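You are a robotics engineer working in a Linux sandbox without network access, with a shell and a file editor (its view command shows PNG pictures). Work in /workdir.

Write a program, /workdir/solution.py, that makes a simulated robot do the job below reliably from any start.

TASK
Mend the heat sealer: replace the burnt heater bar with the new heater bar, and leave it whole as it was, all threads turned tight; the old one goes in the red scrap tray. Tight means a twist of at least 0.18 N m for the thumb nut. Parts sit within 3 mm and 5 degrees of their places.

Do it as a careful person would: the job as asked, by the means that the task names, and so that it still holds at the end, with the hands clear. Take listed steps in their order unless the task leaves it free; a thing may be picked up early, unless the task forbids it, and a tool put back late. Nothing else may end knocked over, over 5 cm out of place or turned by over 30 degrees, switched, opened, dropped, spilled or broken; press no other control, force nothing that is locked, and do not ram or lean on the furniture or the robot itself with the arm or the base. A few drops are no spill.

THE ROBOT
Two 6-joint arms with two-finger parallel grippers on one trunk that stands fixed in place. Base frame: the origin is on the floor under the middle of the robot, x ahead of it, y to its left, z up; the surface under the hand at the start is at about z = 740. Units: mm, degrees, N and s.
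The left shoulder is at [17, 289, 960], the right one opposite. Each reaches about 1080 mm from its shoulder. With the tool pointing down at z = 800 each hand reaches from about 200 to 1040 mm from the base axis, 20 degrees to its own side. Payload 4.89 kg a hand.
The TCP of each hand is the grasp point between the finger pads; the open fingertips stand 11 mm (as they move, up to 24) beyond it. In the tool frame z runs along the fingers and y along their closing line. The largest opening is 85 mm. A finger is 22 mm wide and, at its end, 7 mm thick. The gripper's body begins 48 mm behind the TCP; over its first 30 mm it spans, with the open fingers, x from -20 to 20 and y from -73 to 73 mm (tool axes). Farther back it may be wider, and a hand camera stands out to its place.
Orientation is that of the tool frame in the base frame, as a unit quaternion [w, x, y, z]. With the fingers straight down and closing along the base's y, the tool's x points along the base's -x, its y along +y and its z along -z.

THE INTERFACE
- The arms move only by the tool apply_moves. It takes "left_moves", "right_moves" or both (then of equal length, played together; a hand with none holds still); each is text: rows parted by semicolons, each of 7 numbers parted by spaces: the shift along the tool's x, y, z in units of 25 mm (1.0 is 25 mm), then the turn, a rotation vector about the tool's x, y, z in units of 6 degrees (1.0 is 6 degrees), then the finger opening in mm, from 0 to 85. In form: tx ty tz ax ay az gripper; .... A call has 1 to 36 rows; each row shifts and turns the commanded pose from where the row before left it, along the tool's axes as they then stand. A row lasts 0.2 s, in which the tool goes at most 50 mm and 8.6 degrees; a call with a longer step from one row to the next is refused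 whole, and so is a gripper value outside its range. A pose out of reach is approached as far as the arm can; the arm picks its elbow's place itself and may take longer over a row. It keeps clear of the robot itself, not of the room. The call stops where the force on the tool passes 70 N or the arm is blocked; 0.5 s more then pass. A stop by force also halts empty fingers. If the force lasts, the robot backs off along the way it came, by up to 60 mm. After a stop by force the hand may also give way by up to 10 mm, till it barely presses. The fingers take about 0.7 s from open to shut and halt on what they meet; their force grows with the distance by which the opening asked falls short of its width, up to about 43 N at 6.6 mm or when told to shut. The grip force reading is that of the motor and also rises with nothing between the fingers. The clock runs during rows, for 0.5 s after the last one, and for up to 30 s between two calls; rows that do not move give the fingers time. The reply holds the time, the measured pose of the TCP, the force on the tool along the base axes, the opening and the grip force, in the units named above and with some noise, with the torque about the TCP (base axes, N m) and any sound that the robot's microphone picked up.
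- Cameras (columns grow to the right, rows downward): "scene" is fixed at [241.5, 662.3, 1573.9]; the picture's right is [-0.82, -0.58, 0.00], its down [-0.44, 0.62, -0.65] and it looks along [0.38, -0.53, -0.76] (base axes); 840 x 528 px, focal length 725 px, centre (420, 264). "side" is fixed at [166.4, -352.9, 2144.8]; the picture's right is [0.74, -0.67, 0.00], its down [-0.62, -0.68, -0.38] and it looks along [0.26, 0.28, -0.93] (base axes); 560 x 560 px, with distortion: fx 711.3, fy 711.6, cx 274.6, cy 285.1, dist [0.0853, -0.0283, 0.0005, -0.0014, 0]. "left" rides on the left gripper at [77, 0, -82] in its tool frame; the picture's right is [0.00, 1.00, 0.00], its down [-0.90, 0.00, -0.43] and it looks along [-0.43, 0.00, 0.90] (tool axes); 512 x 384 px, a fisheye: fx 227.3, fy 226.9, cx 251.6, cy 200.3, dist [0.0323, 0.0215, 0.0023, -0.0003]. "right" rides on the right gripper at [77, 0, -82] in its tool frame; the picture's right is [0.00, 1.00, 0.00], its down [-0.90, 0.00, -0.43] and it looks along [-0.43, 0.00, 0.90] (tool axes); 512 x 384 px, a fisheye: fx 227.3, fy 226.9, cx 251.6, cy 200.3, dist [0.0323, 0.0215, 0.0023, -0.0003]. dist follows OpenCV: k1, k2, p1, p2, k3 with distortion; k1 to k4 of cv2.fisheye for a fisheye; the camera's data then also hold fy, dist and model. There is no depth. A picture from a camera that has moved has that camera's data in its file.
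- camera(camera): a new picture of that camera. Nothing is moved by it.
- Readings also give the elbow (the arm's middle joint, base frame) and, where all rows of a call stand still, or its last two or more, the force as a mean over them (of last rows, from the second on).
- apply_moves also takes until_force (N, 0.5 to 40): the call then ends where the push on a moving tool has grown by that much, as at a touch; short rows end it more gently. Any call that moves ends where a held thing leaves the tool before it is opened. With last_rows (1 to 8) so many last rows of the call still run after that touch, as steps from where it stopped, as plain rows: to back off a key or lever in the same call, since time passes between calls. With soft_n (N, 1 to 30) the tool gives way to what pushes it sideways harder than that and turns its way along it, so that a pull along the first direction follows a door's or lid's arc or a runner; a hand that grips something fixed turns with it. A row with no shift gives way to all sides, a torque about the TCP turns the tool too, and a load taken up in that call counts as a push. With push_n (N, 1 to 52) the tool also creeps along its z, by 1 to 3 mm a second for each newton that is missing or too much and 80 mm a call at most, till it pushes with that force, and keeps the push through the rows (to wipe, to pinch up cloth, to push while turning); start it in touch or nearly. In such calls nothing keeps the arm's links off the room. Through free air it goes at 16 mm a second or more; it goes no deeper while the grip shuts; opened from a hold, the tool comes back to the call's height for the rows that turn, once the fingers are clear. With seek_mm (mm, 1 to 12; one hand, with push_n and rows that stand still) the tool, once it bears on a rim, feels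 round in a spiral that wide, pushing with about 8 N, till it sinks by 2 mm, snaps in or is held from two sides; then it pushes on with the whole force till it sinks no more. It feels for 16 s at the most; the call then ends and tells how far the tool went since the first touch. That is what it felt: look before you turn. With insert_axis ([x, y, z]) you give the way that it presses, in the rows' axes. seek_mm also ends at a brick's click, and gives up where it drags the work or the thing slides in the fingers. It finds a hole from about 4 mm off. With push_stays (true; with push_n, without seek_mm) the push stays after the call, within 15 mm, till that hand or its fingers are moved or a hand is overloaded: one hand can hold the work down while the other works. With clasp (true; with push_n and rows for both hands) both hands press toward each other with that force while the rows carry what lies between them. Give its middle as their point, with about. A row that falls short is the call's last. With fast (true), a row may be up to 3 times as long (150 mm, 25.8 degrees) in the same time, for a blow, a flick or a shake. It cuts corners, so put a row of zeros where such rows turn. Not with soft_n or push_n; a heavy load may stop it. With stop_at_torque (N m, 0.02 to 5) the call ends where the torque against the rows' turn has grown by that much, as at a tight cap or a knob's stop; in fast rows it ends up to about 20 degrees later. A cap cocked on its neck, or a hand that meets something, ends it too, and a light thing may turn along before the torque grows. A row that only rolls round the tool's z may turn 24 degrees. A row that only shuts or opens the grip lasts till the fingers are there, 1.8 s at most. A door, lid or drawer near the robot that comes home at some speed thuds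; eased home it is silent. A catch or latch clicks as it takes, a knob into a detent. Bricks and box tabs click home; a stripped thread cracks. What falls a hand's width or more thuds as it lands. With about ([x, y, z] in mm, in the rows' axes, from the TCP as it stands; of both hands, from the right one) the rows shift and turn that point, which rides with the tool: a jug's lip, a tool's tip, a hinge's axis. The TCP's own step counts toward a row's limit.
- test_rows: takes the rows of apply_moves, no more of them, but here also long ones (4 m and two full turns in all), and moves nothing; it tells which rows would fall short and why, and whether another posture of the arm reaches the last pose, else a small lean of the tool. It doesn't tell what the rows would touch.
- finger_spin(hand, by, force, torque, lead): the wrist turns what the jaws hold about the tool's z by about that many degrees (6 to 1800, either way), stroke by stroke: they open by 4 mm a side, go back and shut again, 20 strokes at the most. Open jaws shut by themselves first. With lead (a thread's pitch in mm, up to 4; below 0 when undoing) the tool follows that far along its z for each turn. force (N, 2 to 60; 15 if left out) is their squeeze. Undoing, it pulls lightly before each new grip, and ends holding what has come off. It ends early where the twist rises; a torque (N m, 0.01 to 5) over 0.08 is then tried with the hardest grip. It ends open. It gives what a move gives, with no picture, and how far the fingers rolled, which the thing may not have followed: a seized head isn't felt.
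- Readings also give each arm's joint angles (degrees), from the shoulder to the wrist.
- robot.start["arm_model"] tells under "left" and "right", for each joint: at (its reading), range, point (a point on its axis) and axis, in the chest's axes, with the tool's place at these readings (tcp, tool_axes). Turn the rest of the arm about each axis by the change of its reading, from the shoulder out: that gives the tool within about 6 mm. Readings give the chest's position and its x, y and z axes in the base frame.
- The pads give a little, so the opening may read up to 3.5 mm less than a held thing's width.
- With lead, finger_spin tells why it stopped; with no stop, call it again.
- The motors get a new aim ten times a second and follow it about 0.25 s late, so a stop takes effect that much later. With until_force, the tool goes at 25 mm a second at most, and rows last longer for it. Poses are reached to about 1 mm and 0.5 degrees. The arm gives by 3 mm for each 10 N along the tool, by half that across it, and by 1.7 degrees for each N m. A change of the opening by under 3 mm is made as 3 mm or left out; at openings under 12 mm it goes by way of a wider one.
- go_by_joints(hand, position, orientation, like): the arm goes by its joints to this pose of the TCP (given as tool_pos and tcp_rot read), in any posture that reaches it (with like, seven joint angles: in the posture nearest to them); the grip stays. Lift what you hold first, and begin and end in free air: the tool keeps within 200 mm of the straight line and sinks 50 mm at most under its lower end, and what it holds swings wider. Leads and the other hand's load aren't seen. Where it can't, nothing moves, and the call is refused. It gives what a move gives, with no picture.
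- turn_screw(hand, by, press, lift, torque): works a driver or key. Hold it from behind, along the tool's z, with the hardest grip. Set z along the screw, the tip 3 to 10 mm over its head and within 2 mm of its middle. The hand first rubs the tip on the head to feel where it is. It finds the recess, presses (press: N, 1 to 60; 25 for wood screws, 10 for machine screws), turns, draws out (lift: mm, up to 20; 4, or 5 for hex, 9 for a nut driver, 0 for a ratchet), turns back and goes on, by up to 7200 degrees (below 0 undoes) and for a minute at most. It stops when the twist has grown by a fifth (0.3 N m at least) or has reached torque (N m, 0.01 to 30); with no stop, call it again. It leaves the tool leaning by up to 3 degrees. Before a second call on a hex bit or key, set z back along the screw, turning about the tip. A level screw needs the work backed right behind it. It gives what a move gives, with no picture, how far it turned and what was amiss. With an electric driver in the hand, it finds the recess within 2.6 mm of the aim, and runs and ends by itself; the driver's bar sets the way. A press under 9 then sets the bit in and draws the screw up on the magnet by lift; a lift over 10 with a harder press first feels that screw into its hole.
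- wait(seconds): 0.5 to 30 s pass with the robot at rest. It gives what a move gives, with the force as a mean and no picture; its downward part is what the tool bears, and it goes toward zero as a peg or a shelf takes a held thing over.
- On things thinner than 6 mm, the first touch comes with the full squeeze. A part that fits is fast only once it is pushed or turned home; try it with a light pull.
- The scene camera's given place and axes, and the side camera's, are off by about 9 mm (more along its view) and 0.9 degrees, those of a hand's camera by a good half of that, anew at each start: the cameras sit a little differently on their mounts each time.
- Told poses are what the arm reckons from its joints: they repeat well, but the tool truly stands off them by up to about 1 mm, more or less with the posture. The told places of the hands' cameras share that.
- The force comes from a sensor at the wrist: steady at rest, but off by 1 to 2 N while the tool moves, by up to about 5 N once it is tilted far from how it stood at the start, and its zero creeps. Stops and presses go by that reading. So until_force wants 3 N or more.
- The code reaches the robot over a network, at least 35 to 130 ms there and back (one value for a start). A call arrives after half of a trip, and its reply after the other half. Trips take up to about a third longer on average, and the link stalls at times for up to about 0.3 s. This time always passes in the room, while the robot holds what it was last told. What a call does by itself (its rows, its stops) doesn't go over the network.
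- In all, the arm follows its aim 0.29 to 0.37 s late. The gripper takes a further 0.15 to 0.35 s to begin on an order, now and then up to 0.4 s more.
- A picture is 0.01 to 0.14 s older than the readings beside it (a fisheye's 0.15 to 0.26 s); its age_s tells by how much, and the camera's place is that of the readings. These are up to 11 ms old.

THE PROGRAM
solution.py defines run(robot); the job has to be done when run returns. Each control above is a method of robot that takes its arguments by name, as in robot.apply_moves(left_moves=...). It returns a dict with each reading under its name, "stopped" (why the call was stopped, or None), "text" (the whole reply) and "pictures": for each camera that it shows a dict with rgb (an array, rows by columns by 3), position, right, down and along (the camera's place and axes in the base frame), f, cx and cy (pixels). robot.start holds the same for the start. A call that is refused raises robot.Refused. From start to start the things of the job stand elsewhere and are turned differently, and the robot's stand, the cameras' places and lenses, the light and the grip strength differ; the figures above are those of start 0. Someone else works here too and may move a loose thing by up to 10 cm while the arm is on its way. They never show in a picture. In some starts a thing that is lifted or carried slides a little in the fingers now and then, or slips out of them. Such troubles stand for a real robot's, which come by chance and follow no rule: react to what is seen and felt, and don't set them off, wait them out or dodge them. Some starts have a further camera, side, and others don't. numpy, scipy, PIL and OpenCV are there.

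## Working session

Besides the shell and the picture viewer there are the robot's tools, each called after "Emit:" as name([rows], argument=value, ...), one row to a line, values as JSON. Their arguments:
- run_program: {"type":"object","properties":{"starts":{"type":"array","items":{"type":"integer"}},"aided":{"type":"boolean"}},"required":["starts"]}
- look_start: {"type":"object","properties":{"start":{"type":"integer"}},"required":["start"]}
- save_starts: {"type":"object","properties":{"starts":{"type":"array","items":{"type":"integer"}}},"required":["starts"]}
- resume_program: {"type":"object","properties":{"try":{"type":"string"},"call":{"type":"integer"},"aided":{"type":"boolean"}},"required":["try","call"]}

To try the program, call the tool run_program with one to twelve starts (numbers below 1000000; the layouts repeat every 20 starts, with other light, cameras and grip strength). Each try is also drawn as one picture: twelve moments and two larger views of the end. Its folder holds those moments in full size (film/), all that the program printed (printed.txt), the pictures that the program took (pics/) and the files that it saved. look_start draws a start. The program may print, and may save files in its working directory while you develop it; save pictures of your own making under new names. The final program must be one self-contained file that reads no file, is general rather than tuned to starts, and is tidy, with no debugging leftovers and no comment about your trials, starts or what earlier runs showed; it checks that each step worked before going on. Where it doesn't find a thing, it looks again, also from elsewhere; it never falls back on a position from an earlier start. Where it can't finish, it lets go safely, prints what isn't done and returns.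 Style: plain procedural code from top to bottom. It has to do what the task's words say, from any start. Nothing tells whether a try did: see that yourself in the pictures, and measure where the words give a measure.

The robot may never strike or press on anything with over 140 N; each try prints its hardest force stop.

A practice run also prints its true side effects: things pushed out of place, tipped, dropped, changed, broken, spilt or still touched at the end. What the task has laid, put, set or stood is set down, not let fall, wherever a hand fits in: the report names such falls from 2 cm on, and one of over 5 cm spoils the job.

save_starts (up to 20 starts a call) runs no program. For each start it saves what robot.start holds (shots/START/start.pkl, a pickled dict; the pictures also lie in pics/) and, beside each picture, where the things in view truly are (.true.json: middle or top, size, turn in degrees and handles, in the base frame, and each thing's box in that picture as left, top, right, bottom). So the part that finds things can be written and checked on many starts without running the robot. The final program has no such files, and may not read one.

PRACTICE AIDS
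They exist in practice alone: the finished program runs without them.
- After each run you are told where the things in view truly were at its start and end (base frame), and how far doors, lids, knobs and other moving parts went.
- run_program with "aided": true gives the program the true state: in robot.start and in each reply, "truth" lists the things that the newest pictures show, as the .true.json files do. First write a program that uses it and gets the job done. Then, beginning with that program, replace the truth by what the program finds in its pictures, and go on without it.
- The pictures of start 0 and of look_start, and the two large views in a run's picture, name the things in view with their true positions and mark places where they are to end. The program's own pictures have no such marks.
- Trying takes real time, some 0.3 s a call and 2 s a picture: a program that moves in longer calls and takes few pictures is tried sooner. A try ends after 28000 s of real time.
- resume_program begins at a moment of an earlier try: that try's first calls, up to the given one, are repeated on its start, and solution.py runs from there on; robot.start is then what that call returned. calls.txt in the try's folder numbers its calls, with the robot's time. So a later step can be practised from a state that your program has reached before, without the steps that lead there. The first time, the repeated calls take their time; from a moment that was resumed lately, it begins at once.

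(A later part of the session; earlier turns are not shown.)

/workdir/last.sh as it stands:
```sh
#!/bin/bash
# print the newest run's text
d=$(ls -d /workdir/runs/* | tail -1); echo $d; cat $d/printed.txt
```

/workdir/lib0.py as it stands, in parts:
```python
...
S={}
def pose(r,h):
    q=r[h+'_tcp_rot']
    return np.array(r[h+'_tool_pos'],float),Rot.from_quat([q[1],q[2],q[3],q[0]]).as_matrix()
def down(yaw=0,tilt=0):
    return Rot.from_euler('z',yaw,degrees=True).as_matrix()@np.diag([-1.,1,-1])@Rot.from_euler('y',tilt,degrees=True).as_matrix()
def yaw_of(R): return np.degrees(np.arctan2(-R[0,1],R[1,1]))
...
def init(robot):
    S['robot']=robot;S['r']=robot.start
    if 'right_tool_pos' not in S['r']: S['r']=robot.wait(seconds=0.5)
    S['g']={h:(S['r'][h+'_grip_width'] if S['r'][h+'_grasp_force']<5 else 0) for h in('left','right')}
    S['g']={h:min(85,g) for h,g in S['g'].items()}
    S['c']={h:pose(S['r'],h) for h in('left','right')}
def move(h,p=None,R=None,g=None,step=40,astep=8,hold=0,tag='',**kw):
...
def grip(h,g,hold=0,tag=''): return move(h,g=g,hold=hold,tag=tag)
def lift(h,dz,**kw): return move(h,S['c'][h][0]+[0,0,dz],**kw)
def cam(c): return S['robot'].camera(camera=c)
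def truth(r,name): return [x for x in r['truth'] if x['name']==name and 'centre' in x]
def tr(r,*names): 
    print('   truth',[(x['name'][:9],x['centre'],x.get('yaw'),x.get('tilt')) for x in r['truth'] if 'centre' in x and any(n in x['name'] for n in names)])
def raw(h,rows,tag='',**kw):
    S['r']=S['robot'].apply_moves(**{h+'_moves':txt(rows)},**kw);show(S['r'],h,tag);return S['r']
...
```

Emit:
resume_program(try="runs/005_start0", call=346, aided=true)

```text
start 0: the program ran to its end; ended at 667 s after 106 calls; force stops 0; side effects: repair nut is still touched; picture: runs/008_start0/film.png
truly, at the start (base frame, mm): new heater bar middle [484.0, -267.0, 746.0], turned 135.0 degrees; jaw cover middle [530.0, -100.0, 803.0], turned -90.0 degrees; thumb nut middle [445.0, -100.0, 818.0], turned -90.0 degrees; thumb nut middle [615.0, -100.0, 818.0], turned -90.0 degrees; red scrap tray top [540.0, 160.0, 744.0], turned -90.0 degrees; heat sealer arm middle [776.0, -100.0, 986.0], turned to 120.0 degrees (shut 0.0, open 120.0); red scrap tray middle [540.0, 160.0, 755.0], turned -90.0 degrees; returned heat sealer middle [558.0, -100.0, 801.0], turned -90.0 degrees; leaflet middle [881.0, 263.0, 873.0], turned -87.0 degrees
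truly, at the end (base frame, mm): new heater bar middle [530.0, -100.0, 802.0], turned 90.0 degrees; jaw cover middle [530.0, -100.0, 803.0], turned -90.0 degrees; thumb nut middle [445.0, -99.0, 823.0], turned -107.0 degrees; thumb nut middle [626.0, -418.0, 748.0], turned -94.0 degrees; burnt heater bar middle [540.0, 160.0, 750.0], turned -90.0 degrees; red scrap tray top [540.0, 160.0, 744.0], turned -90.0 degrees; returned heat sealer middle [557.0, -99.0, 801.0], turned -90.0 degrees; red scrap tray middle [540.0, 160.0, 755.0], turned -90.0 degrees; heat sealer arm middle [776.0, -99.0, 986.0], turned to 120.0 degrees (shut 0.0, open 120.0)
truly, parts that move: heat sealer arm turns from 0 (shut) to 120 (open) degrees: 120 at the start, 120 to 120 on the way, 120 at the end
0 [445.4, -99.9, 849.2]
    nut [444.7, -100.3, 840.3] yaw 0.11 [0.1, -0.1, -0.3] [0.04, 0.04, 0.0] t 627.1 stopped in row 10 (right hand): the force on the tool change
   truth [('thumb nut', [445.0, -100.0, 823.0], -108.0, 0), ('thumb nut', [626.0, -418.0, 748.0], -94.0, 0)]
    up [444.9, -100.3, 852.2] yaw 0.11 [0.2, -0.1, -0.7] [0.0, 0.01, 0.0] t 628.6 
0 1 [445.1, -99.2, 850.2]
    nut [444.2, -99.9, 841.9] yaw 0.11 [0.1, -0.6, 0.2] [0.06, 0.02, -0.01] t 634.2 stopped in row 10 (right hand): the force on the tool change
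   truth [('thumb nut', [445.0, -99.0, 825.0], -107.0, 0), ('thumb nut', [626.0, -418.0, 748.0], -94.0, 0)]
    up [444.4, -98.8, 852.7] yaw 0.11 [-0.2, -0.3, -1.3] [0.03, -0.04, 0.01] t 635.7 
0 -1.5 [444.6, -102.6, 849.7]
    nut [444.9, -102.3, 846.0] yaw 0.11 [0.3, 0.3, -0.4] [-0.05, 0.02, 0.02] t 640.4 stopped in row 6 (right hand): the force on the tool changed
   truth [('thumb nut', [445.0, -102.0, 829.0], -107.0, 1), ('thumb nut', [626.0, -418.0, 748.0], -94.0, 0)]
    up [444.6, -102.4, 851.7] yaw 0.11 [-0.2, 0.0, -0.4] [-0.03, -0.03, 0.01] t 641.7 
1.3 -0.3 [446.4, -100.3, 849.8]
    nut [446.5, -100.5, 846.0] yaw -0.46 [-0.4, 0.2, 0.4] [-0.04, -0.07, 0.02] t 646.8 stopped in row 8 (right hand): the force on the tool changed
   truth [('thumb nut', [447.0, -100.0, 829.0], -108.0, 0), ('thumb nut', [626.0, -418.0, 748.0], -94.0, 0)]
    up [446.3, -100.5, 851.3] yaw -0.46 [-0.7, 0.2, -1.1] [-0.06, -0.11, 0.0] t 648.1 
-1.8 -0.3 [442.6, -100.1, 849.8]
    nut [443.0, -100.0, 845.9] yaw 0.11 [0.5, 0.1, -0.1] [-0.02, -0.1, 0.01] t 653.1 stopped in row 8 (right hand): the force on the tool changed
   truth [('thumb nut', [444.0, -99.0, 829.0], -107.0, 0), ('thumb nut', [626.0, -418.0, 748.0], -94.0, 0)]
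    up [442.5, -99.8, 851.4] yaw 0.11 [0.2, -0.1, -1.1] [-0.02, 0.04, 0.01] t 654.4 
2.2 0 [447.5, -99.4, 850.5]
    nut [447.4, -99.6, 846.0] yaw 0.11 [-0.1, 0.6, -0.1] [-0.1, -0.05, 0.02] t 659.5 stopped in row 8 (right hand): the force on the tool changed
   truth [('thumb nut', [448.0, -99.0, 829.0], -107.0, 1), ('thumb nut', [626.0, -418.0, 748.0], -94.0, 0)]
    up [447.0, -99.8, 851.6] yaw 0.11 [-0.1, 0.0, -1.3] [-0.03, -0.04, 0.0] t 660.8 
-0.5 -0.3 [444.6, -100.0, 850.2]
    nut [444.4, -100.0, 840.3] yaw 0.11 [0.0, -0.4, 0.1] [0.04, 0.01, -0.01] t 666.5 stopped in row 11 (right hand): the force on the tool change
   truth [('thumb nut', [445.0, -99.0, 823.0], -107.0, 0), ('thumb nut', [626.0, -418.0, 748.0], -94.0, 0)]
```

```bash
cd /workdir; ./last.sh | head -26 | cut -c1-150; tail -2 $(ls -d runs/* | tail -1)/calls.txt
```

```text
/workdir/runs/008_start0
    bar [529.6, -100.4, 822.5] yaw -0.23 [0.8, -0.6, 0.7] [0.07, -0.03, 0.01] t 525.2 stopped in row 30 (right hand): the force on the tool change
0 1 0 [529.9, -99.0, 849.4]
    cover [530.5, -99.3, 833.0] yaw 0.00 [0.1, -0.2, -1.4] [0.0, 0.02, 0.02] t 550.7 stopped in row 19 (right hand): the force on the tool change
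0 -1.5 0 [529.5, -101.3, 848.9]
    cover [530.0, -100.8, 822.2] yaw 0.00 [0.6, 0.4, -0.4] [-0.07, 0.03, 0.0] t 562.0 stopped in row 30 (right hand): the force on the tool change
1.3 -0.3 0 [531.4, -101.0, 848.8]
    cover [532.0, -101.0, 834.5] yaw -0.00 [0.0, -0.2, 1.2] [-0.02, 0.11, 0.04] t 571.4 stopped in row 18 (right hand): the force on the tool change
-1.8 -0.3 0 [528.2, -100.2, 849.0]
    cover [528.8, -100.5, 823.6] yaw -0.00 [0.5, 0.4, -0.3] [-0.05, -0.12, 0.01] t 582.1 stopped in row 28 (right hand): the force on the tool change
0 -0.3 0.8 [529.9, -100.5, 849.2]
    cover [530.4, -100.2, 833.9] yaw 0.69 [0.4, -0.3, -0.3] [0.01, 0.05, 0.01] t 591.5 stopped in row 18 (right hand): the force on the tool change
-0.3 -0.3 0 [529.3, -100.4, 848.8]
    cover [529.9, -100.3, 822.3] yaw -0.11 [0.3, -0.3, 0.9] [0.04, -0.02, 0.05] t 602.9 stopped in row 31 (right hand): the force on the tool change
   truth [('new heate', [530.0, -100.0, 802.0], 90.0, 0), ('jaw cover', [530.0, -100.0, 803.0], -90.0, 0)]
nut t616 [562.7, -419.5, 765.8] yaw0.1 F [0.0, 0.2, 0.5] T [-0.05, -0.02, 0.01] w 25.5  
0 0 [445.4, -99.9, 849.2]
    nut [444.7, -100.3, 840.3] yaw 0.11 [0.1, -0.1, -0.3] [0.04, 0.04, 0.0] t 627.1 stopped in row 10 (right hand): the force on the tool change
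   truth [('thumb nut', [445.0, -100.0, 823.0], -108.0, 0), ('thumb nut', [626.0, -418.0, 748.0], -94.0, 0)]
    up [444.9, -100.3, 852.2] yaw 0.11 [0.2, -0.1, -0.7] [0.0, 0.01, 0.0] t 628.6 
0 1 [445.1, -99.2, 850.2]
    nut [444.2, -99.9, 841.9] yaw 0.11 [0.1, -0.6, 0.2] [0.06, 0.02, -0.01] t 634.2 stopped in row 10 (right hand): the force on the tool change
   truth [('thumb nut', [445.0, -99.0, 825.0], -107.0, 0), ('thumb nut', [626.0, -418.0, 748.0], -94.0, 0)]
    up [444.4, -98.8, 852.7] yaw 0.11 [-0.2, -0.3, -1.3] [0.03, -0.04, 0.01] t 635.7 
0 -1.5 [444.6, -102.6, 849.7]
    nut [444.9, -102.3, 846.0] yaw 0.11 [0.3, 0.3, -0.4] [-0.05, 0.02, 0.02] t 640.4 stopped in row 6 (right hand): the force on the tool changed
451 666.5 s apply_moves
452 666.6 s camera
```

```bash
cd /workdir; cat > main0.py <<'EOF'
def run(robot):
    init(robot)
    h='right'
    def rep(t,r): print(t,r['right_tool_pos'],'yaw %.1f'%yaw_of(pose(r,h)[1]),r['right_wrist_force'],r['right_torque'],'t',r['time'],(r['stopped'] or '')[:60],[l[:100] for l in r['text'].split('\n') if not l.startswith(('time','left','right','chest','stopped'))])
    def sync(): S['c'][h]=pose(S['r'],h)
    lift(h,-1)
    r=move(h,S['c'][h][0]+[0,0,-0.5],down(-90),astep=12,stop_at_torque=0.12);rep('first',r)
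    for i in range(16):
        grip(h,36);move(h,[444.6,-100,838],down(89),astep=23);grip(h,15)
        r=move(h,S['c'][h][0]+[0,0,-0.6],down(-89),astep=16,stop_at_torque=0.12);rep('s%d'%i,r)
        if r['stopped']: break
    tr(cam(h),'nut')
    r=robot.wait(seconds=0.5);rep('wait',r)
    y=yaw_of(pose(r,h)[1])
    if y<0:
        grip(h,36);move(h,R=down(89),astep=23);r=grip(h,15);y=89;rep('regrip',r)
    for j in range(28):
        y-=3
        r=move(h,R=down(y),hold=2);print('%.1f'%yaw_of(pose(r,h)[1]),r['right_torque'][2],r['right_wrist_force'],[l[:100] for l in r['text'].split('\n') if not l.startswith(('time','left','right','chest','stopped'))] or '')
    tr(cam(h),'nut','sealer')
EOF
cat lib0.py main0.py > solution.py
```

```text
(no output)
```

Emit:
resume_program(try="runs/008_start0", call=451, aided=true)

```text
start 0: the program ran to its end; ended at 812 s after 81 calls; force stops 0; side effects: repair cover is still touched; repair nut is still touched; picture: runs/009_start0/film.png
truly, at the start (base frame, mm): new heater bar middle [484.0, -267.0, 746.0], turned 135.0 degrees; jaw cover middle [530.0, -100.0, 803.0], turned -90.0 degrees; thumb nut middle [445.0, -100.0, 818.0], turned -90.0 degrees; thumb nut middle [615.0, -100.0, 818.0], turned -90.0 degrees; red scrap tray top [540.0, 160.0, 744.0], turned -90.0 degrees; heat sealer arm middle [776.0, -100.0, 986.0], turned to 120.0 degrees (shut 0.0, open 120.0); red scrap tray middle [540.0, 160.0, 755.0], turned -90.0 degrees; returned heat sealer middle [558.0, -100.0, 801.0], turned -90.0 degrees; leaflet middle [881.0, 263.0, 873.0], turned -87.0 degrees
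truly, at the end (base frame, mm): new heater bar middle [530.0, -100.0, 802.0], turned 90.0 degrees; jaw cover middle [530.0, -100.0, 803.0], turned -90.0 degrees; thumb nut middle [445.0, -100.0, 818.0], turned -124.0 degrees; thumb nut middle [626.0, -418.0, 748.0], turned -94.0 degrees; burnt heater bar middle [540.0, 160.0, 750.0], turned -90.0 degrees; red scrap tray top [540.0, 160.0, 744.0], turned -90.0 degrees; returned heat sealer middle [558.0, -100.0, 801.0], turned -90.0 degrees; red scrap tray middle [540.0, 160.0, 755.0], turned -90.0 degrees; heat sealer arm middle [776.0, -99.0, 986.0], turned to 120.0 degrees (shut 0.0, open 120.0)
truly, parts that move: heat sealer arm turns from 0 (shut) to 120 (open) degrees: 120 at the start, 120 to 120 on the way, 120 at the end
first [444.2, -100.0, 840.2] yaw -90.0 [0.0, 0.5, 2.8] [-0.12, 0.04, 0.04] t 669.9  []
s0 [444.4, -99.7, 837.7] yaw -88.9 [-2.5, 2.6, 2.8] [0.0, 0.02, 0.04] t 678.6  []
s1 [444.4, -99.2, 836.9] yaw -88.5 [-2.4, 1.9, 2.4] [-0.03, 0.02, 0.05] t 687.1  []
s2 [444.3, -99.7, 836.7] yaw -89.2 [-2.1, 1.5, -0.5] [0.21, 0.06, 0.04] t 695.6  []
s3 [444.3, -99.6, 836.0] yaw -88.9 [-2.6, 2.3, -0.1] [0.07, 0.1, 0.04] t 704.0  []
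s4 [444.6, -99.8, 835.6] yaw -88.9 [-2.1, 2.7, -0.1] [0.01, 0.01, 0.02] t 713.0  []
s5 [444.1, -99.5, 835.3] yaw -88.9 [-2.8, 2.9, -0.4] [-0.09, -0.16, 0.03] t 721.4  []
s6 [444.4, -99.9, 835.0] yaw -88.9 [-2.1, 2.8, 1.1] [0.0, 0.18, 0.04] t 730.3  []
s7 [444.4, -99.6, 835.2] yaw -88.7 [-2.4, 2.6, 2.2] [-0.06, -0.05, 0.02] t 738.8  []
s8 [444.3, -99.4, 834.4] yaw -88.7 [-2.7, 2.4, 2.3] [-0.09, -0.13, 0.01] t 747.7  []
s9 [444.4, -99.7, 834.1] yaw -88.5 [-1.4, 2.4, 1.1] [0.09, 0.09, 0.02] t 756.8  []
s10 [444.5, -99.5, 833.4] yaw -88.4 [-3.3, 2.5, 2.5] [-0.12, -0.07, 0.04] t 765.3  []
s11 [444.3, -100.5, 833.4] yaw 60.0 [-0.1, 0.1, 0.2] [-0.1, 0.06, -0.05] t 772.3 stopped in row 3 (right hand): the torque grew by the amount []
   truth [('thumb nut', [445.0, -100.0, 819.0], -39.0, 0), ('thumb nut', [626.0, -418.0, 748.0], -94.0, 0)]
wait [444.3, -100.5, 833.3] yaw 60.5 [-0.1, 0.4, 0.1] [-0.08, 0.03, -0.03] t 773.5  []
57.9 0.03 [0.1, 0.3, -0.2] 
55.0 0.05 [0.0, 0.5, -1.0] 
52.1 0.07 [0.2, 0.5, -0.3] 
49.0 0.05 [-0.2, 0.4, -0.6] 
45.9 0.02 [0.4, 0.0, -0.9] 
43.1 0.05 [0.0, -0.2, 0.2] 
40.0 0.03 [0.2, 0.1, -0.5] 
36.8 0.02 [0.3, 0.2, -0.5] 
34.1 0.06 [-0.2, 0.2, -0.5] 
31.1 0.03 [1.0, 0.1, -0.2] 
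28.1 0.02 [0.3, 0.4, -0.2] 
25.0 0.04 [-0.5, 0.5, 0.0] 
21.9 0.04 [-0.1, 0.2, 0.1] 
19.0 0.04 [0.5, 0.6, 0.2] 
15.9 0.04 [-0.2, 1.1, -0.2] 
13.1 0.03 [0.2, 0.5, -0.4] 
10.1 0.04 [-0.6, 1.5, -0.2] 
7.1 0.04 [0.0, 0.8, 0.2] 
4.1 0.05 [-2.0, 3.8, -0.2] 
1.1 -0.01 [-2.5, 2.5, 0.0] 
-1.8 0.05 [-1.8, 3.7, -0.3] 
-4.8 0.03 [-2.4, 1.9, 0.5] 
-7.8 0.08 [-1.6, 3.3, 0.1] 
-10.8 0.03 [-1.3, 2.5, 0.0] 
-13.8 0.04 [-2.2, 2.1, -0.1] 
-16.8 0.05 [-2.1, 3.0, 0.0] 
-19.8 0.05 [-1.9, 2.9, -0.2] 
-23.0 0.05 [-1.9, 3.0, -0.7] 
   truth [('thumb nut', [445.0, -100.0, 818.0], -124.0, 0), ('thumb nut', [626.0, -418.0, 748.0], -94.0, 0), ('returned ', [558.0, -100.0, 801.0], -90.0, 0), ('heat seal', [776.0, -99.0, 986.0], None, None)]
```

```bash
cd /workdir; ./last.sh | head -17 | cut -c1-150
```

```text
/workdir/runs/009_start0
first [444.2, -100.0, 840.2] yaw -90.0 [0.0, 0.5, 2.8] [-0.12, 0.04, 0.04] t 669.9  []
s0 [444.4, -99.7, 837.7] yaw -88.9 [-2.5, 2.6, 2.8] [0.0, 0.02, 0.04] t 678.6  []
s1 [444.4, -99.2, 836.9] yaw -88.5 [-2.4, 1.9, 2.4] [-0.03, 0.02, 0.05] t 687.1  []
s2 [444.3, -99.7, 836.7] yaw -89.2 [-2.1, 1.5, -0.5] [0.21, 0.06, 0.04] t 695.6  []
s3 [444.3, -99.6, 836.0] yaw -88.9 [-2.6, 2.3, -0.1] [0.07, 0.1, 0.04] t 704.0  []
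s4 [444.6, -99.8, 835.6] yaw -88.9 [-2.1, 2.7, -0.1] [0.01, 0.01, 0.02] t 713.0  []
s5 [444.1, -99.5, 835.3] yaw -88.9 [-2.8, 2.9, -0.4] [-0.09, -0.16, 0.03] t 721.4  []
s6 [444.4, -99.9, 835.0] yaw -88.9 [-2.1, 2.8, 1.1] [0.0, 0.18, 0.04] t 730.3  []
s7 [444.4, -99.6, 835.2] yaw -88.7 [-2.4, 2.6, 2.2] [-0.06, -0.05, 0.02] t 738.8  []
s8 [444.3, -99.4, 834.4] yaw -88.7 [-2.7, 2.4, 2.3] [-0.09, -0.13, 0.01] t 747.7  []
s9 [444.4, -99.7, 834.1] yaw -88.5 [-1.4, 2.4, 1.1] [0.09, 0.09, 0.02] t 756.8  []
s10 [444.5, -99.5, 833.4] yaw -88.4 [-3.3, 2.5, 2.5] [-0.12, -0.07, 0.04] t 765.3  []
s11 [444.3, -100.5, 833.4] yaw 60.0 [-0.1, 0.1, 0.2] [-0.1, 0.06, -0.05] t 772.3 stopped in row 3 (right hand): the torque grew by the amount []
   truth [('thumb nut', [445.0, -100.0, 819.0], -39.0, 0), ('thumb nut', [626.0, -418.0, 748.0], -94.0, 0)]
wait [444.3, -100.5, 833.3] yaw 60.5 [-0.1, 0.4, 0.1] [-0.08, 0.03, -0.03] t 773.5  []
57.9 0.03 [0.1, 0.3, -0.2] 
```

```bash
cd /workdir; cat > main0.py <<'EOF'
def run(robot):
    init(robot)
    h='right'
    def ex(r): return [l[:100] for l in r['text'].split('\n') if not l.startswith(('time','left','right','chest','stopped'))] or ''
    def rep(t,r): print(t,r['right_tool_pos'],'yaw %.1f'%yaw_of(pose(r,h)[1]),r['right_wrist_force'],r['right_torque'],'t',r['time'],(r['stopped'] or '')[:60],ex(r))
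    def roll(a,g):
        n=int(np.ceil(abs(a)/23.9)); return [[0,0,0,0,0,-a/n/6,g]]*n
    lift(h,-1)
    r=raw(h,roll(-100,0),stop_at_torque=0.12);rep('first',r)
    for i in range(16):
        p,R=pose(r,h);y=yaw_of(R)
        dz=(p[2]-837)/25
        r=raw(h,[[0]*6+[34],[0,0,dz,0,0,0,34]]+roll(100-y,34)+[[0]*6+[15]]);
        if i<2:rep('  back',r)
        r=raw(h,roll(-200,15),stop_at_torque=0.12);rep('s%d'%i,r)
        if r['stopped']: break
    tr(cam(h),'nut')
    r=robot.wait(seconds=0.5);rep('wait',r)
    y=yaw_of(pose(r,h)[1])
    r=raw(h,[[0]*6+[34]]+roll(60-y,34)+[[0]*6+[0]]);rep('regrip',r)
    for j in range(36):
        r=raw(h,roll(-2,0)+[[0]*6+[0]]*2);print('%.1f'%yaw_of(pose(r,h)[1]),r['right_torque'][2],ex(r),end='; ')
    tr(cam(h),'nut','sealer')
EOF
cat lib0.py main0.py > solution.py
```

```text
(no output)
```

Emit:
resume_program(try="runs/008_start0", call=451, aided=true)

```text
start 0: the program ran to its end; ended at 805 s after 64 calls; force stops 0; side effects: repair nut is still touched; picture: runs/010_start0/film.png
truly, at the start (base frame, mm): new heater bar middle [484.0, -267.0, 746.0], turned 135.0 degrees; jaw cover middle [530.0, -100.0, 803.0], turned -90.0 degrees; thumb nut middle [445.0, -100.0, 818.0], turned -90.0 degrees; thumb nut middle [615.0, -100.0, 818.0], turned -90.0 degrees; red scrap tray top [540.0, 160.0, 744.0], turned -90.0 degrees; heat sealer arm middle [776.0, -100.0, 986.0], turned to 120.0 degrees (shut 0.0, open 120.0); red scrap tray middle [540.0, 160.0, 755.0], turned -90.0 degrees; returned heat sealer middle [558.0, -100.0, 801.0], turned -90.0 degrees; leaflet middle [881.0, 263.0, 873.0], turned -87.0 degrees
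truly, at the end (base frame, mm): new heater bar middle [530.0, -100.0, 802.0], turned 90.0 degrees; jaw cover middle [530.0, -100.0, 803.0], turned -90.0 degrees; thumb nut middle [445.0, -99.0, 818.0], turned -163.0 degrees; thumb nut middle [626.0, -418.0, 748.0], turned -94.0 degrees; burnt heater bar middle [540.0, 160.0, 750.0], turned -90.0 degrees; red scrap tray top [540.0, 160.0, 744.0], turned -90.0 degrees; returned heat sealer middle [557.0, -99.0, 801.0], turned -90.0 degrees; red scrap tray middle [540.0, 160.0, 755.0], turned -90.0 degrees; heat sealer arm middle [776.0, -100.0, 986.0], turned to 120.0 degrees (shut 0.0, open 120.0)
truly, parts that move: heat sealer arm turns from 0 (shut) to 120 (open) degrees: 120 at the start, 120 to 120 on the way, 120 at the end
first [444.3, -100.0, 840.2] yaw -99.7 [0.1, -0.4, 0.3] [0.04, 0.01, 0.04] t 669.3  
  back [444.5, -100.2, 836.6] yaw 99.8 [-0.3, 0.0, 0.5] [-0.04, 0.06, 0.04] t 673.6  
s0 [444.5, -100.0, 836.1] yaw -100.2 [0.1, 0.5, -0.6] [-0.08, 0.0, 0.03] t 676.2  
  back [444.4, -100.4, 837.4] yaw 99.9 [-0.5, 0.0, -0.1] [-0.1, -0.01, 0.03] t 680.6  
s1 [444.5, -99.6, 837.0] yaw -100.3 [-0.2, 4.7, -0.2] [0.03, -0.19, 0.02] t 683.5  
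s2 [444.6, -99.3, 836.8] yaw -99.8 [1.3, 4.9, -0.4] [-0.04, 0.06, 0.03] t 691.2  
s3 [444.5, -99.3, 837.5] yaw -99.9 [-0.1, 4.7, -0.6] [0.07, -0.2, 0.03] t 698.7  
s4 [444.7, -99.2, 837.1] yaw -99.7 [0.9, 4.4, 0.3] [0.0, -0.03, 0.04] t 706.7  
s5 [444.7, -99.5, 836.7] yaw -100.4 [1.3, 3.7, -0.3] [0.06, 0.08, 0.03] t 714.0  
s6 [444.6, -99.5, 837.3] yaw -100.0 [-0.7, 4.6, -0.2] [-0.1, -0.18, 0.03] t 721.8  
s7 [444.6, -99.4, 837.0] yaw -100.0 [0.5, 4.8, -0.6] [-0.08, 0.04, 0.03] t 729.4  
s8 [444.5, -99.4, 836.8] yaw -100.0 [0.8, 4.5, -0.8] [0.0, 0.04, 0.03] t 736.8  
s9 [444.6, -99.4, 836.5] yaw -99.8 [-0.8, 2.3, -0.4] [0.02, 0.05, 0.03] t 744.3  
s10 [444.2, -100.4, 837.1] yaw 33.1 [0.2, -0.6, -0.1] [0.25, 0.2, -0.07] t 750.4 stopped in row 5 (right hand): the torque grew by the amount 
   truth [('thumb nut', [445.0, -100.0, 818.0], -115.0, 0), ('thumb nut', [626.0, -418.0, 748.0], -94.0, 0)]
wait [444.2, -100.4, 837.1] yaw 36.3 [0.4, 0.4, -0.6] [-0.24, -0.16, 0.06] t 751.6  
regrip [444.4, -100.5, 837.3] yaw 60.0 [0.6, -0.6, -0.4] [0.0, -0.07, -0.02] t 754.0  
58.2 0.07 ; 56.1 0.11 ; 54.1 0.05 ; 52.2 0.02 ; 50.2 0.11 ; 48.3 0.08 ; 46.3 0.05 ; 44.4 0.06 ; 42.5 0.05 ; 40.2 0.08 ; 38.4 0.07 ; 36.4 0.16 ; 34.4 0.12 ; 32.4 0.19 ; 30.5 0.26 ; 28.2 0.14 ; 26.3 0.11 ; 24.6 0.11 ; 22.4 0.19 ; 20.6 0.2 ; 18.3 0.15 ; 16.7 0.27 ; 14.5 0.29 ; 12.4 0.19 ; 10.7 0.38 ; 8.5 0.29 ; 6.7 0.41 ; 4.5 0.31 ; 2.9 0.4 ; 0.8 0.36 ; -1.3 0.32 ; -3.3 0.31 ; -5.6 0.14 ; -7.2 0.36 ; -9.3 0.31 ; -11.5 0.24 ;    truth [('thumb nut', [445.0, -99.0, 818.0], -163.0, 0), ('thumb nut', [626.0, -418.0, 748.0], -94.0, 0), ('returned ', [557.0, -99.0, 801.0], -90.0, 0), ('heat seal', [776.0, -100.0, 986.0], None, None)]
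```

```bash
cd /workdir; cat > main0.py <<'EOF'
def run(robot):
    init(robot)
    h='right'
    def ex(r): return [l[:140] for l in r['text'].split('\n') if not l.startswith(('time','left','right','chest','stopped'))] or ''
    def ny(r): return [t['yaw'] for t in truth(r,'thumb nut') if t['centre'][2]>800]
    def rep(t,r): print(t,'z',r['right_tool_pos'][2],'yaw %.1f'%yaw_of(pose(r,h)[1]),'Tz',r['right_torque'][2],'nut',ny(r),'t',r['time'],(r['stopped'] or '')[:60],ex(r))
    def roll(a,g,st=23.9):
        n=int(np.ceil(abs(a)/st)); return [[0,0,0,0,0,-a/n/6,g]]*n
    cam(h)
    lift(h,-1)
    r=raw(h,roll(-100,0),stop_at_torque=0.12)
    for i in range(10):
        p,R=pose(r,h);y=yaw_of(R)
        dz=(p[2]-837)/25
        r=raw(h,[[0]*6+[34],[0,0,dz,0,0,0,34]]+roll(100-y,34)+[[0]*6+[15]]);
        r=raw(h,roll(-200,15),stop_at_torque=0.12)
    rep('s',r)
    r=raw(h,[[0]*6+[34]]+roll(200,34)+[[0]*6+[0]]);rep('regrip',r)
    for j in range(36):
        r=raw(h,roll(-5,0)+[[0]*6+[0]]*2);r2=robot.wait(seconds=0.5);print('%.0f'%yaw_of(pose(r,h)[1]),r['right_torque'][2],r2['right_torque'][2],ny(r2),ex(r),end='; ')
    print()
    r=raw(h,[[0]*6+[34]]+roll(130,34));rep('open',r)
    r=robot.finger_spin(hand=h,by=60,force=40,torque=1.0,lead=0.8);rep('spin',r)
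    r=robot.finger_spin(hand=h,by=60,force=40,torque=0.25,lead=0.8);rep('spin',r)
    r=raw(h,[[0]*6+[0]]);rep('regrip',r)
    for j in range(16):
        r=raw(h,roll(3,0)+[[0]*6+[0]]*2);print('%.0f'%yaw_of(pose(r,h)[1]),r['right_torque'][2],ny(r),ex(r),end='; ')
EOF
cat lib0.py main0.py > solution.py
```

```text
(no output)
```

Emit:
resume_program(try="runs/008_start0", call=451, aided=true)

```text
start 0: the program ran to its end; ended at 884 s after 116 calls; force stops 0; side effects: repair nut is still touched; picture: runs/011_start0/film.png
truly, at the start (base frame, mm): new heater bar middle [484.0, -267.0, 746.0], turned 135.0 degrees; jaw cover middle [530.0, -100.0, 803.0], turned -90.0 degrees; thumb nut middle [445.0, -100.0, 818.0], turned -90.0 degrees; thumb nut middle [615.0, -100.0, 818.0], turned -90.0 degrees; red scrap tray top [540.0, 160.0, 744.0], turned -90.0 degrees; heat sealer arm middle [776.0, -100.0, 986.0], turned to 120.0 degrees (shut 0.0, open 120.0); red scrap tray middle [540.0, 160.0, 755.0], turned -90.0 degrees; returned heat sealer middle [558.0, -100.0, 801.0], turned -90.0 degrees; leaflet middle [881.0, 263.0, 873.0], turned -87.0 degrees
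truly, at the end (base frame, mm): new heater bar middle [530.0, -100.0, 802.0], turned 90.0 degrees; jaw cover middle [530.0, -100.0, 803.0], turned -90.0 degrees; thumb nut middle [445.0, -100.0, 818.0], turned -133.0 degrees; thumb nut middle [626.0, -418.0, 748.0], turned -94.0 degrees; burnt heater bar middle [540.0, 160.0, 750.0], turned -90.0 degrees; red scrap tray top [540.0, 160.0, 744.0], turned -90.0 degrees; returned heat sealer middle [557.0, -100.0, 801.0], turned -90.0 degrees; red scrap tray middle [540.0, 160.0, 755.0], turned -90.0 degrees; heat sealer arm middle [776.0, -99.0, 986.0], turned to 120.0 degrees (shut 0.0, open 120.0)
truly, parts that move: heat sealer arm turns from 0 (shut) to 120 (open) degrees: 120 at the start, 120 to 120 on the way, 120 at the end
s z 837.2 yaw -100.0 Tz 0.03 nut [-49.0] t 741.0  
regrip z 837.3 yaw 100.2 Tz 0.03 nut [-49.0] t 745.3  
95 0.03 0.01 [-54.0] ; 90 0.01 0.01 [-59.0] ; 86 0.03 0.03 [-64.0] ; 80 0.02 0.02 [-69.0] ; 75 0.02 0.01 [-74.0] ; 70 0.03 0.01 [-79.0] ; 65 0.04 0.04 [-84.0] ; 60 0.03 0.02 [-89.0] ; 55 0.03 0.03 [-94.0] ; 50 0.03 0.02 [-99.0] ; 45 0.05 0.04 [-104.0] ; 40 0.07 0.06 [-109.0] ; 36 0.07 0.04 [-114.0] ; 30 0.08 0.03 [-119.0] ; 25 0.04 0.1 [-124.0] ; 20 0.15 -0.03 [-128.0] ; 16 0.16 0.12 [-133.0] ; 11 0.15 0.11 [-135.0] ; 5 0.05 0.05 [-135.0] ; 0 0.19 0.09 [-136.0] ; -4 0.25 0.13 [-139.0] ; -9 0.26 0.15 [-144.0] ; -14 0.3 0.15 [-148.0] ; -19 0.25 0.15 [-152.0] ; -24 0.38 0.16 [-156.0] ; -29 0.35 0.23 [-160.0] ; -34 0.38 0.23 [-162.0] ; -39 0.3 0.18 [-163.0] ; -44 0.18 0.07 [-163.0] ; -50 0.21 0.1 [-163.0] ; -55 0.1 -0.03 [-164.0] ; -59 0.32 0.13 [-164.0] ; -64 0.38 0.18 [-165.0] ; -69 0.37 0.18 [-166.0] ; -74 0.29 0.12 [-166.0] ; -79 0.15 0.04 [-166.0] ; 
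open z 838.7 yaw 50.3 Tz -0.01 nut [-166.0] t 838.8  
spin z 837.4 yaw -9.9 Tz 0.01 nut [-167.0] t 847.0  ['fingers rolled: 60.0', 'strokes: 1']
spin z 837.4 yaw -10.4 Tz 0.01 nut [-167.0] t 860.6 the twist at the wrist rose to the torque asked for ['fingers rolled: 0.0', 'strokes: 2']
regrip z 837.5 yaw -10.3 Tz 0.02 nut [-167.0] t 862.0  
-7 -0.05 [-167.0] ; -4 -0.12 [-167.0] ; -2 -0.13 [-167.0] ; 1 -0.29 [-166.0] ; 4 -0.36 [-165.0] ; 7 -0.33 [-162.0] ; 10 -0.33 [-159.0] ; 13 -0.38 [-157.0] ; 16 -0.24 [-154.0] ; 19 -0.22 [-151.0] ; 22 -0.3 [-148.0] ; 25 -0.22 [-145.0] ; 29 -0.14 [-142.0] ; 31 -0.18 [-139.0] ; 34 -0.19 [-137.0] ; 37 -0.11 [-133.0] ;
```

```bash
cd /workdir; cat > main0.py <<'EOF'
import pickle
def run(robot):
    init(robot)
    data=[]
    def snap(h,tag):
        r=cam(h); data.append(dict(tag=tag,hand=h,pic=r['pictures'][h],truth=r['truth'],read={k:v for k,v in S['r'].items() if k not in('pictures','truth')})); return r
    def find(r,n): 
        t=truth(r,n); return t[0] if t else None
    c=np.array(truth(robot.start,'jaw cover')[0]['centre'][:2]+[0])
    b0=find(robot.start,'new heater bar')
    park={'left':[330,560,1060],'right':[330,-560,1060]}
    for h,o in (('left','right'),('right','left')):
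        move(o,park[o],down(0))
        p=S['c'][h][0]; move(h,[min(p[0],c[0]),p[1],max(p[2],1000)])
        move(h,c+[20,0,1020],down(0),hold=2); snap(h,'high')
        for k,(dx,z,yaw) in enumerate([(-70,900,0),(-40,890,80),(-40,890,-80),(-77,850,0)]):
            R=down(yaw); p=c+[dx,0,z]-R@[77,0,0]
            move(h,p,R,hold=2); snap(h,'cal%d'%k)
        lift(h,150)
        if h=='left':
            move(h,c+[10,260,950],down(0),hold=2); snap(h,'tray')
    h='right'
    move(h,c+[20,-220,1020],down(0),hold=2); r=snap(h,'side')
    b=find(r,'new heater bar') or b0
    for i in range(2):
        yaw=(b['yaw']+90+90)%180-90; p=np.array(b['centre'])
        move(h,[p[0],p[1],900],down(yaw),g=45,hold=2); b1=find(snap(h,'bar900'),'new heater bar')
        if b1['centre']==b['centre']: break
        b=b1
    move(h,[p[0],p[1],825],hold=2); b1=find(snap(h,'bar825'),'new heater bar')
    print('bar',b0 and b0['centre'],b1['centre'])
    if b1['centre']==b['centre']:
        move(h,[p[0],p[1],766.5]); grip(h,0); lift(h,40,hold=2,tag='lift'); tr(snap(h,'held'),'new')
        move(h,[p[0],p[1],900],tag='up'); move(h,c+[0,0,900],down(0),tag='over'); move(h,c+[0,0,862],hold=2,tag='hover'); tr(snap(h,'hover'),'new')
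    pickle.dump(data,open('data.pkl','wb'))
EOF
cat lib0.py main0.py > solution.py
```

```text
(no output)
```

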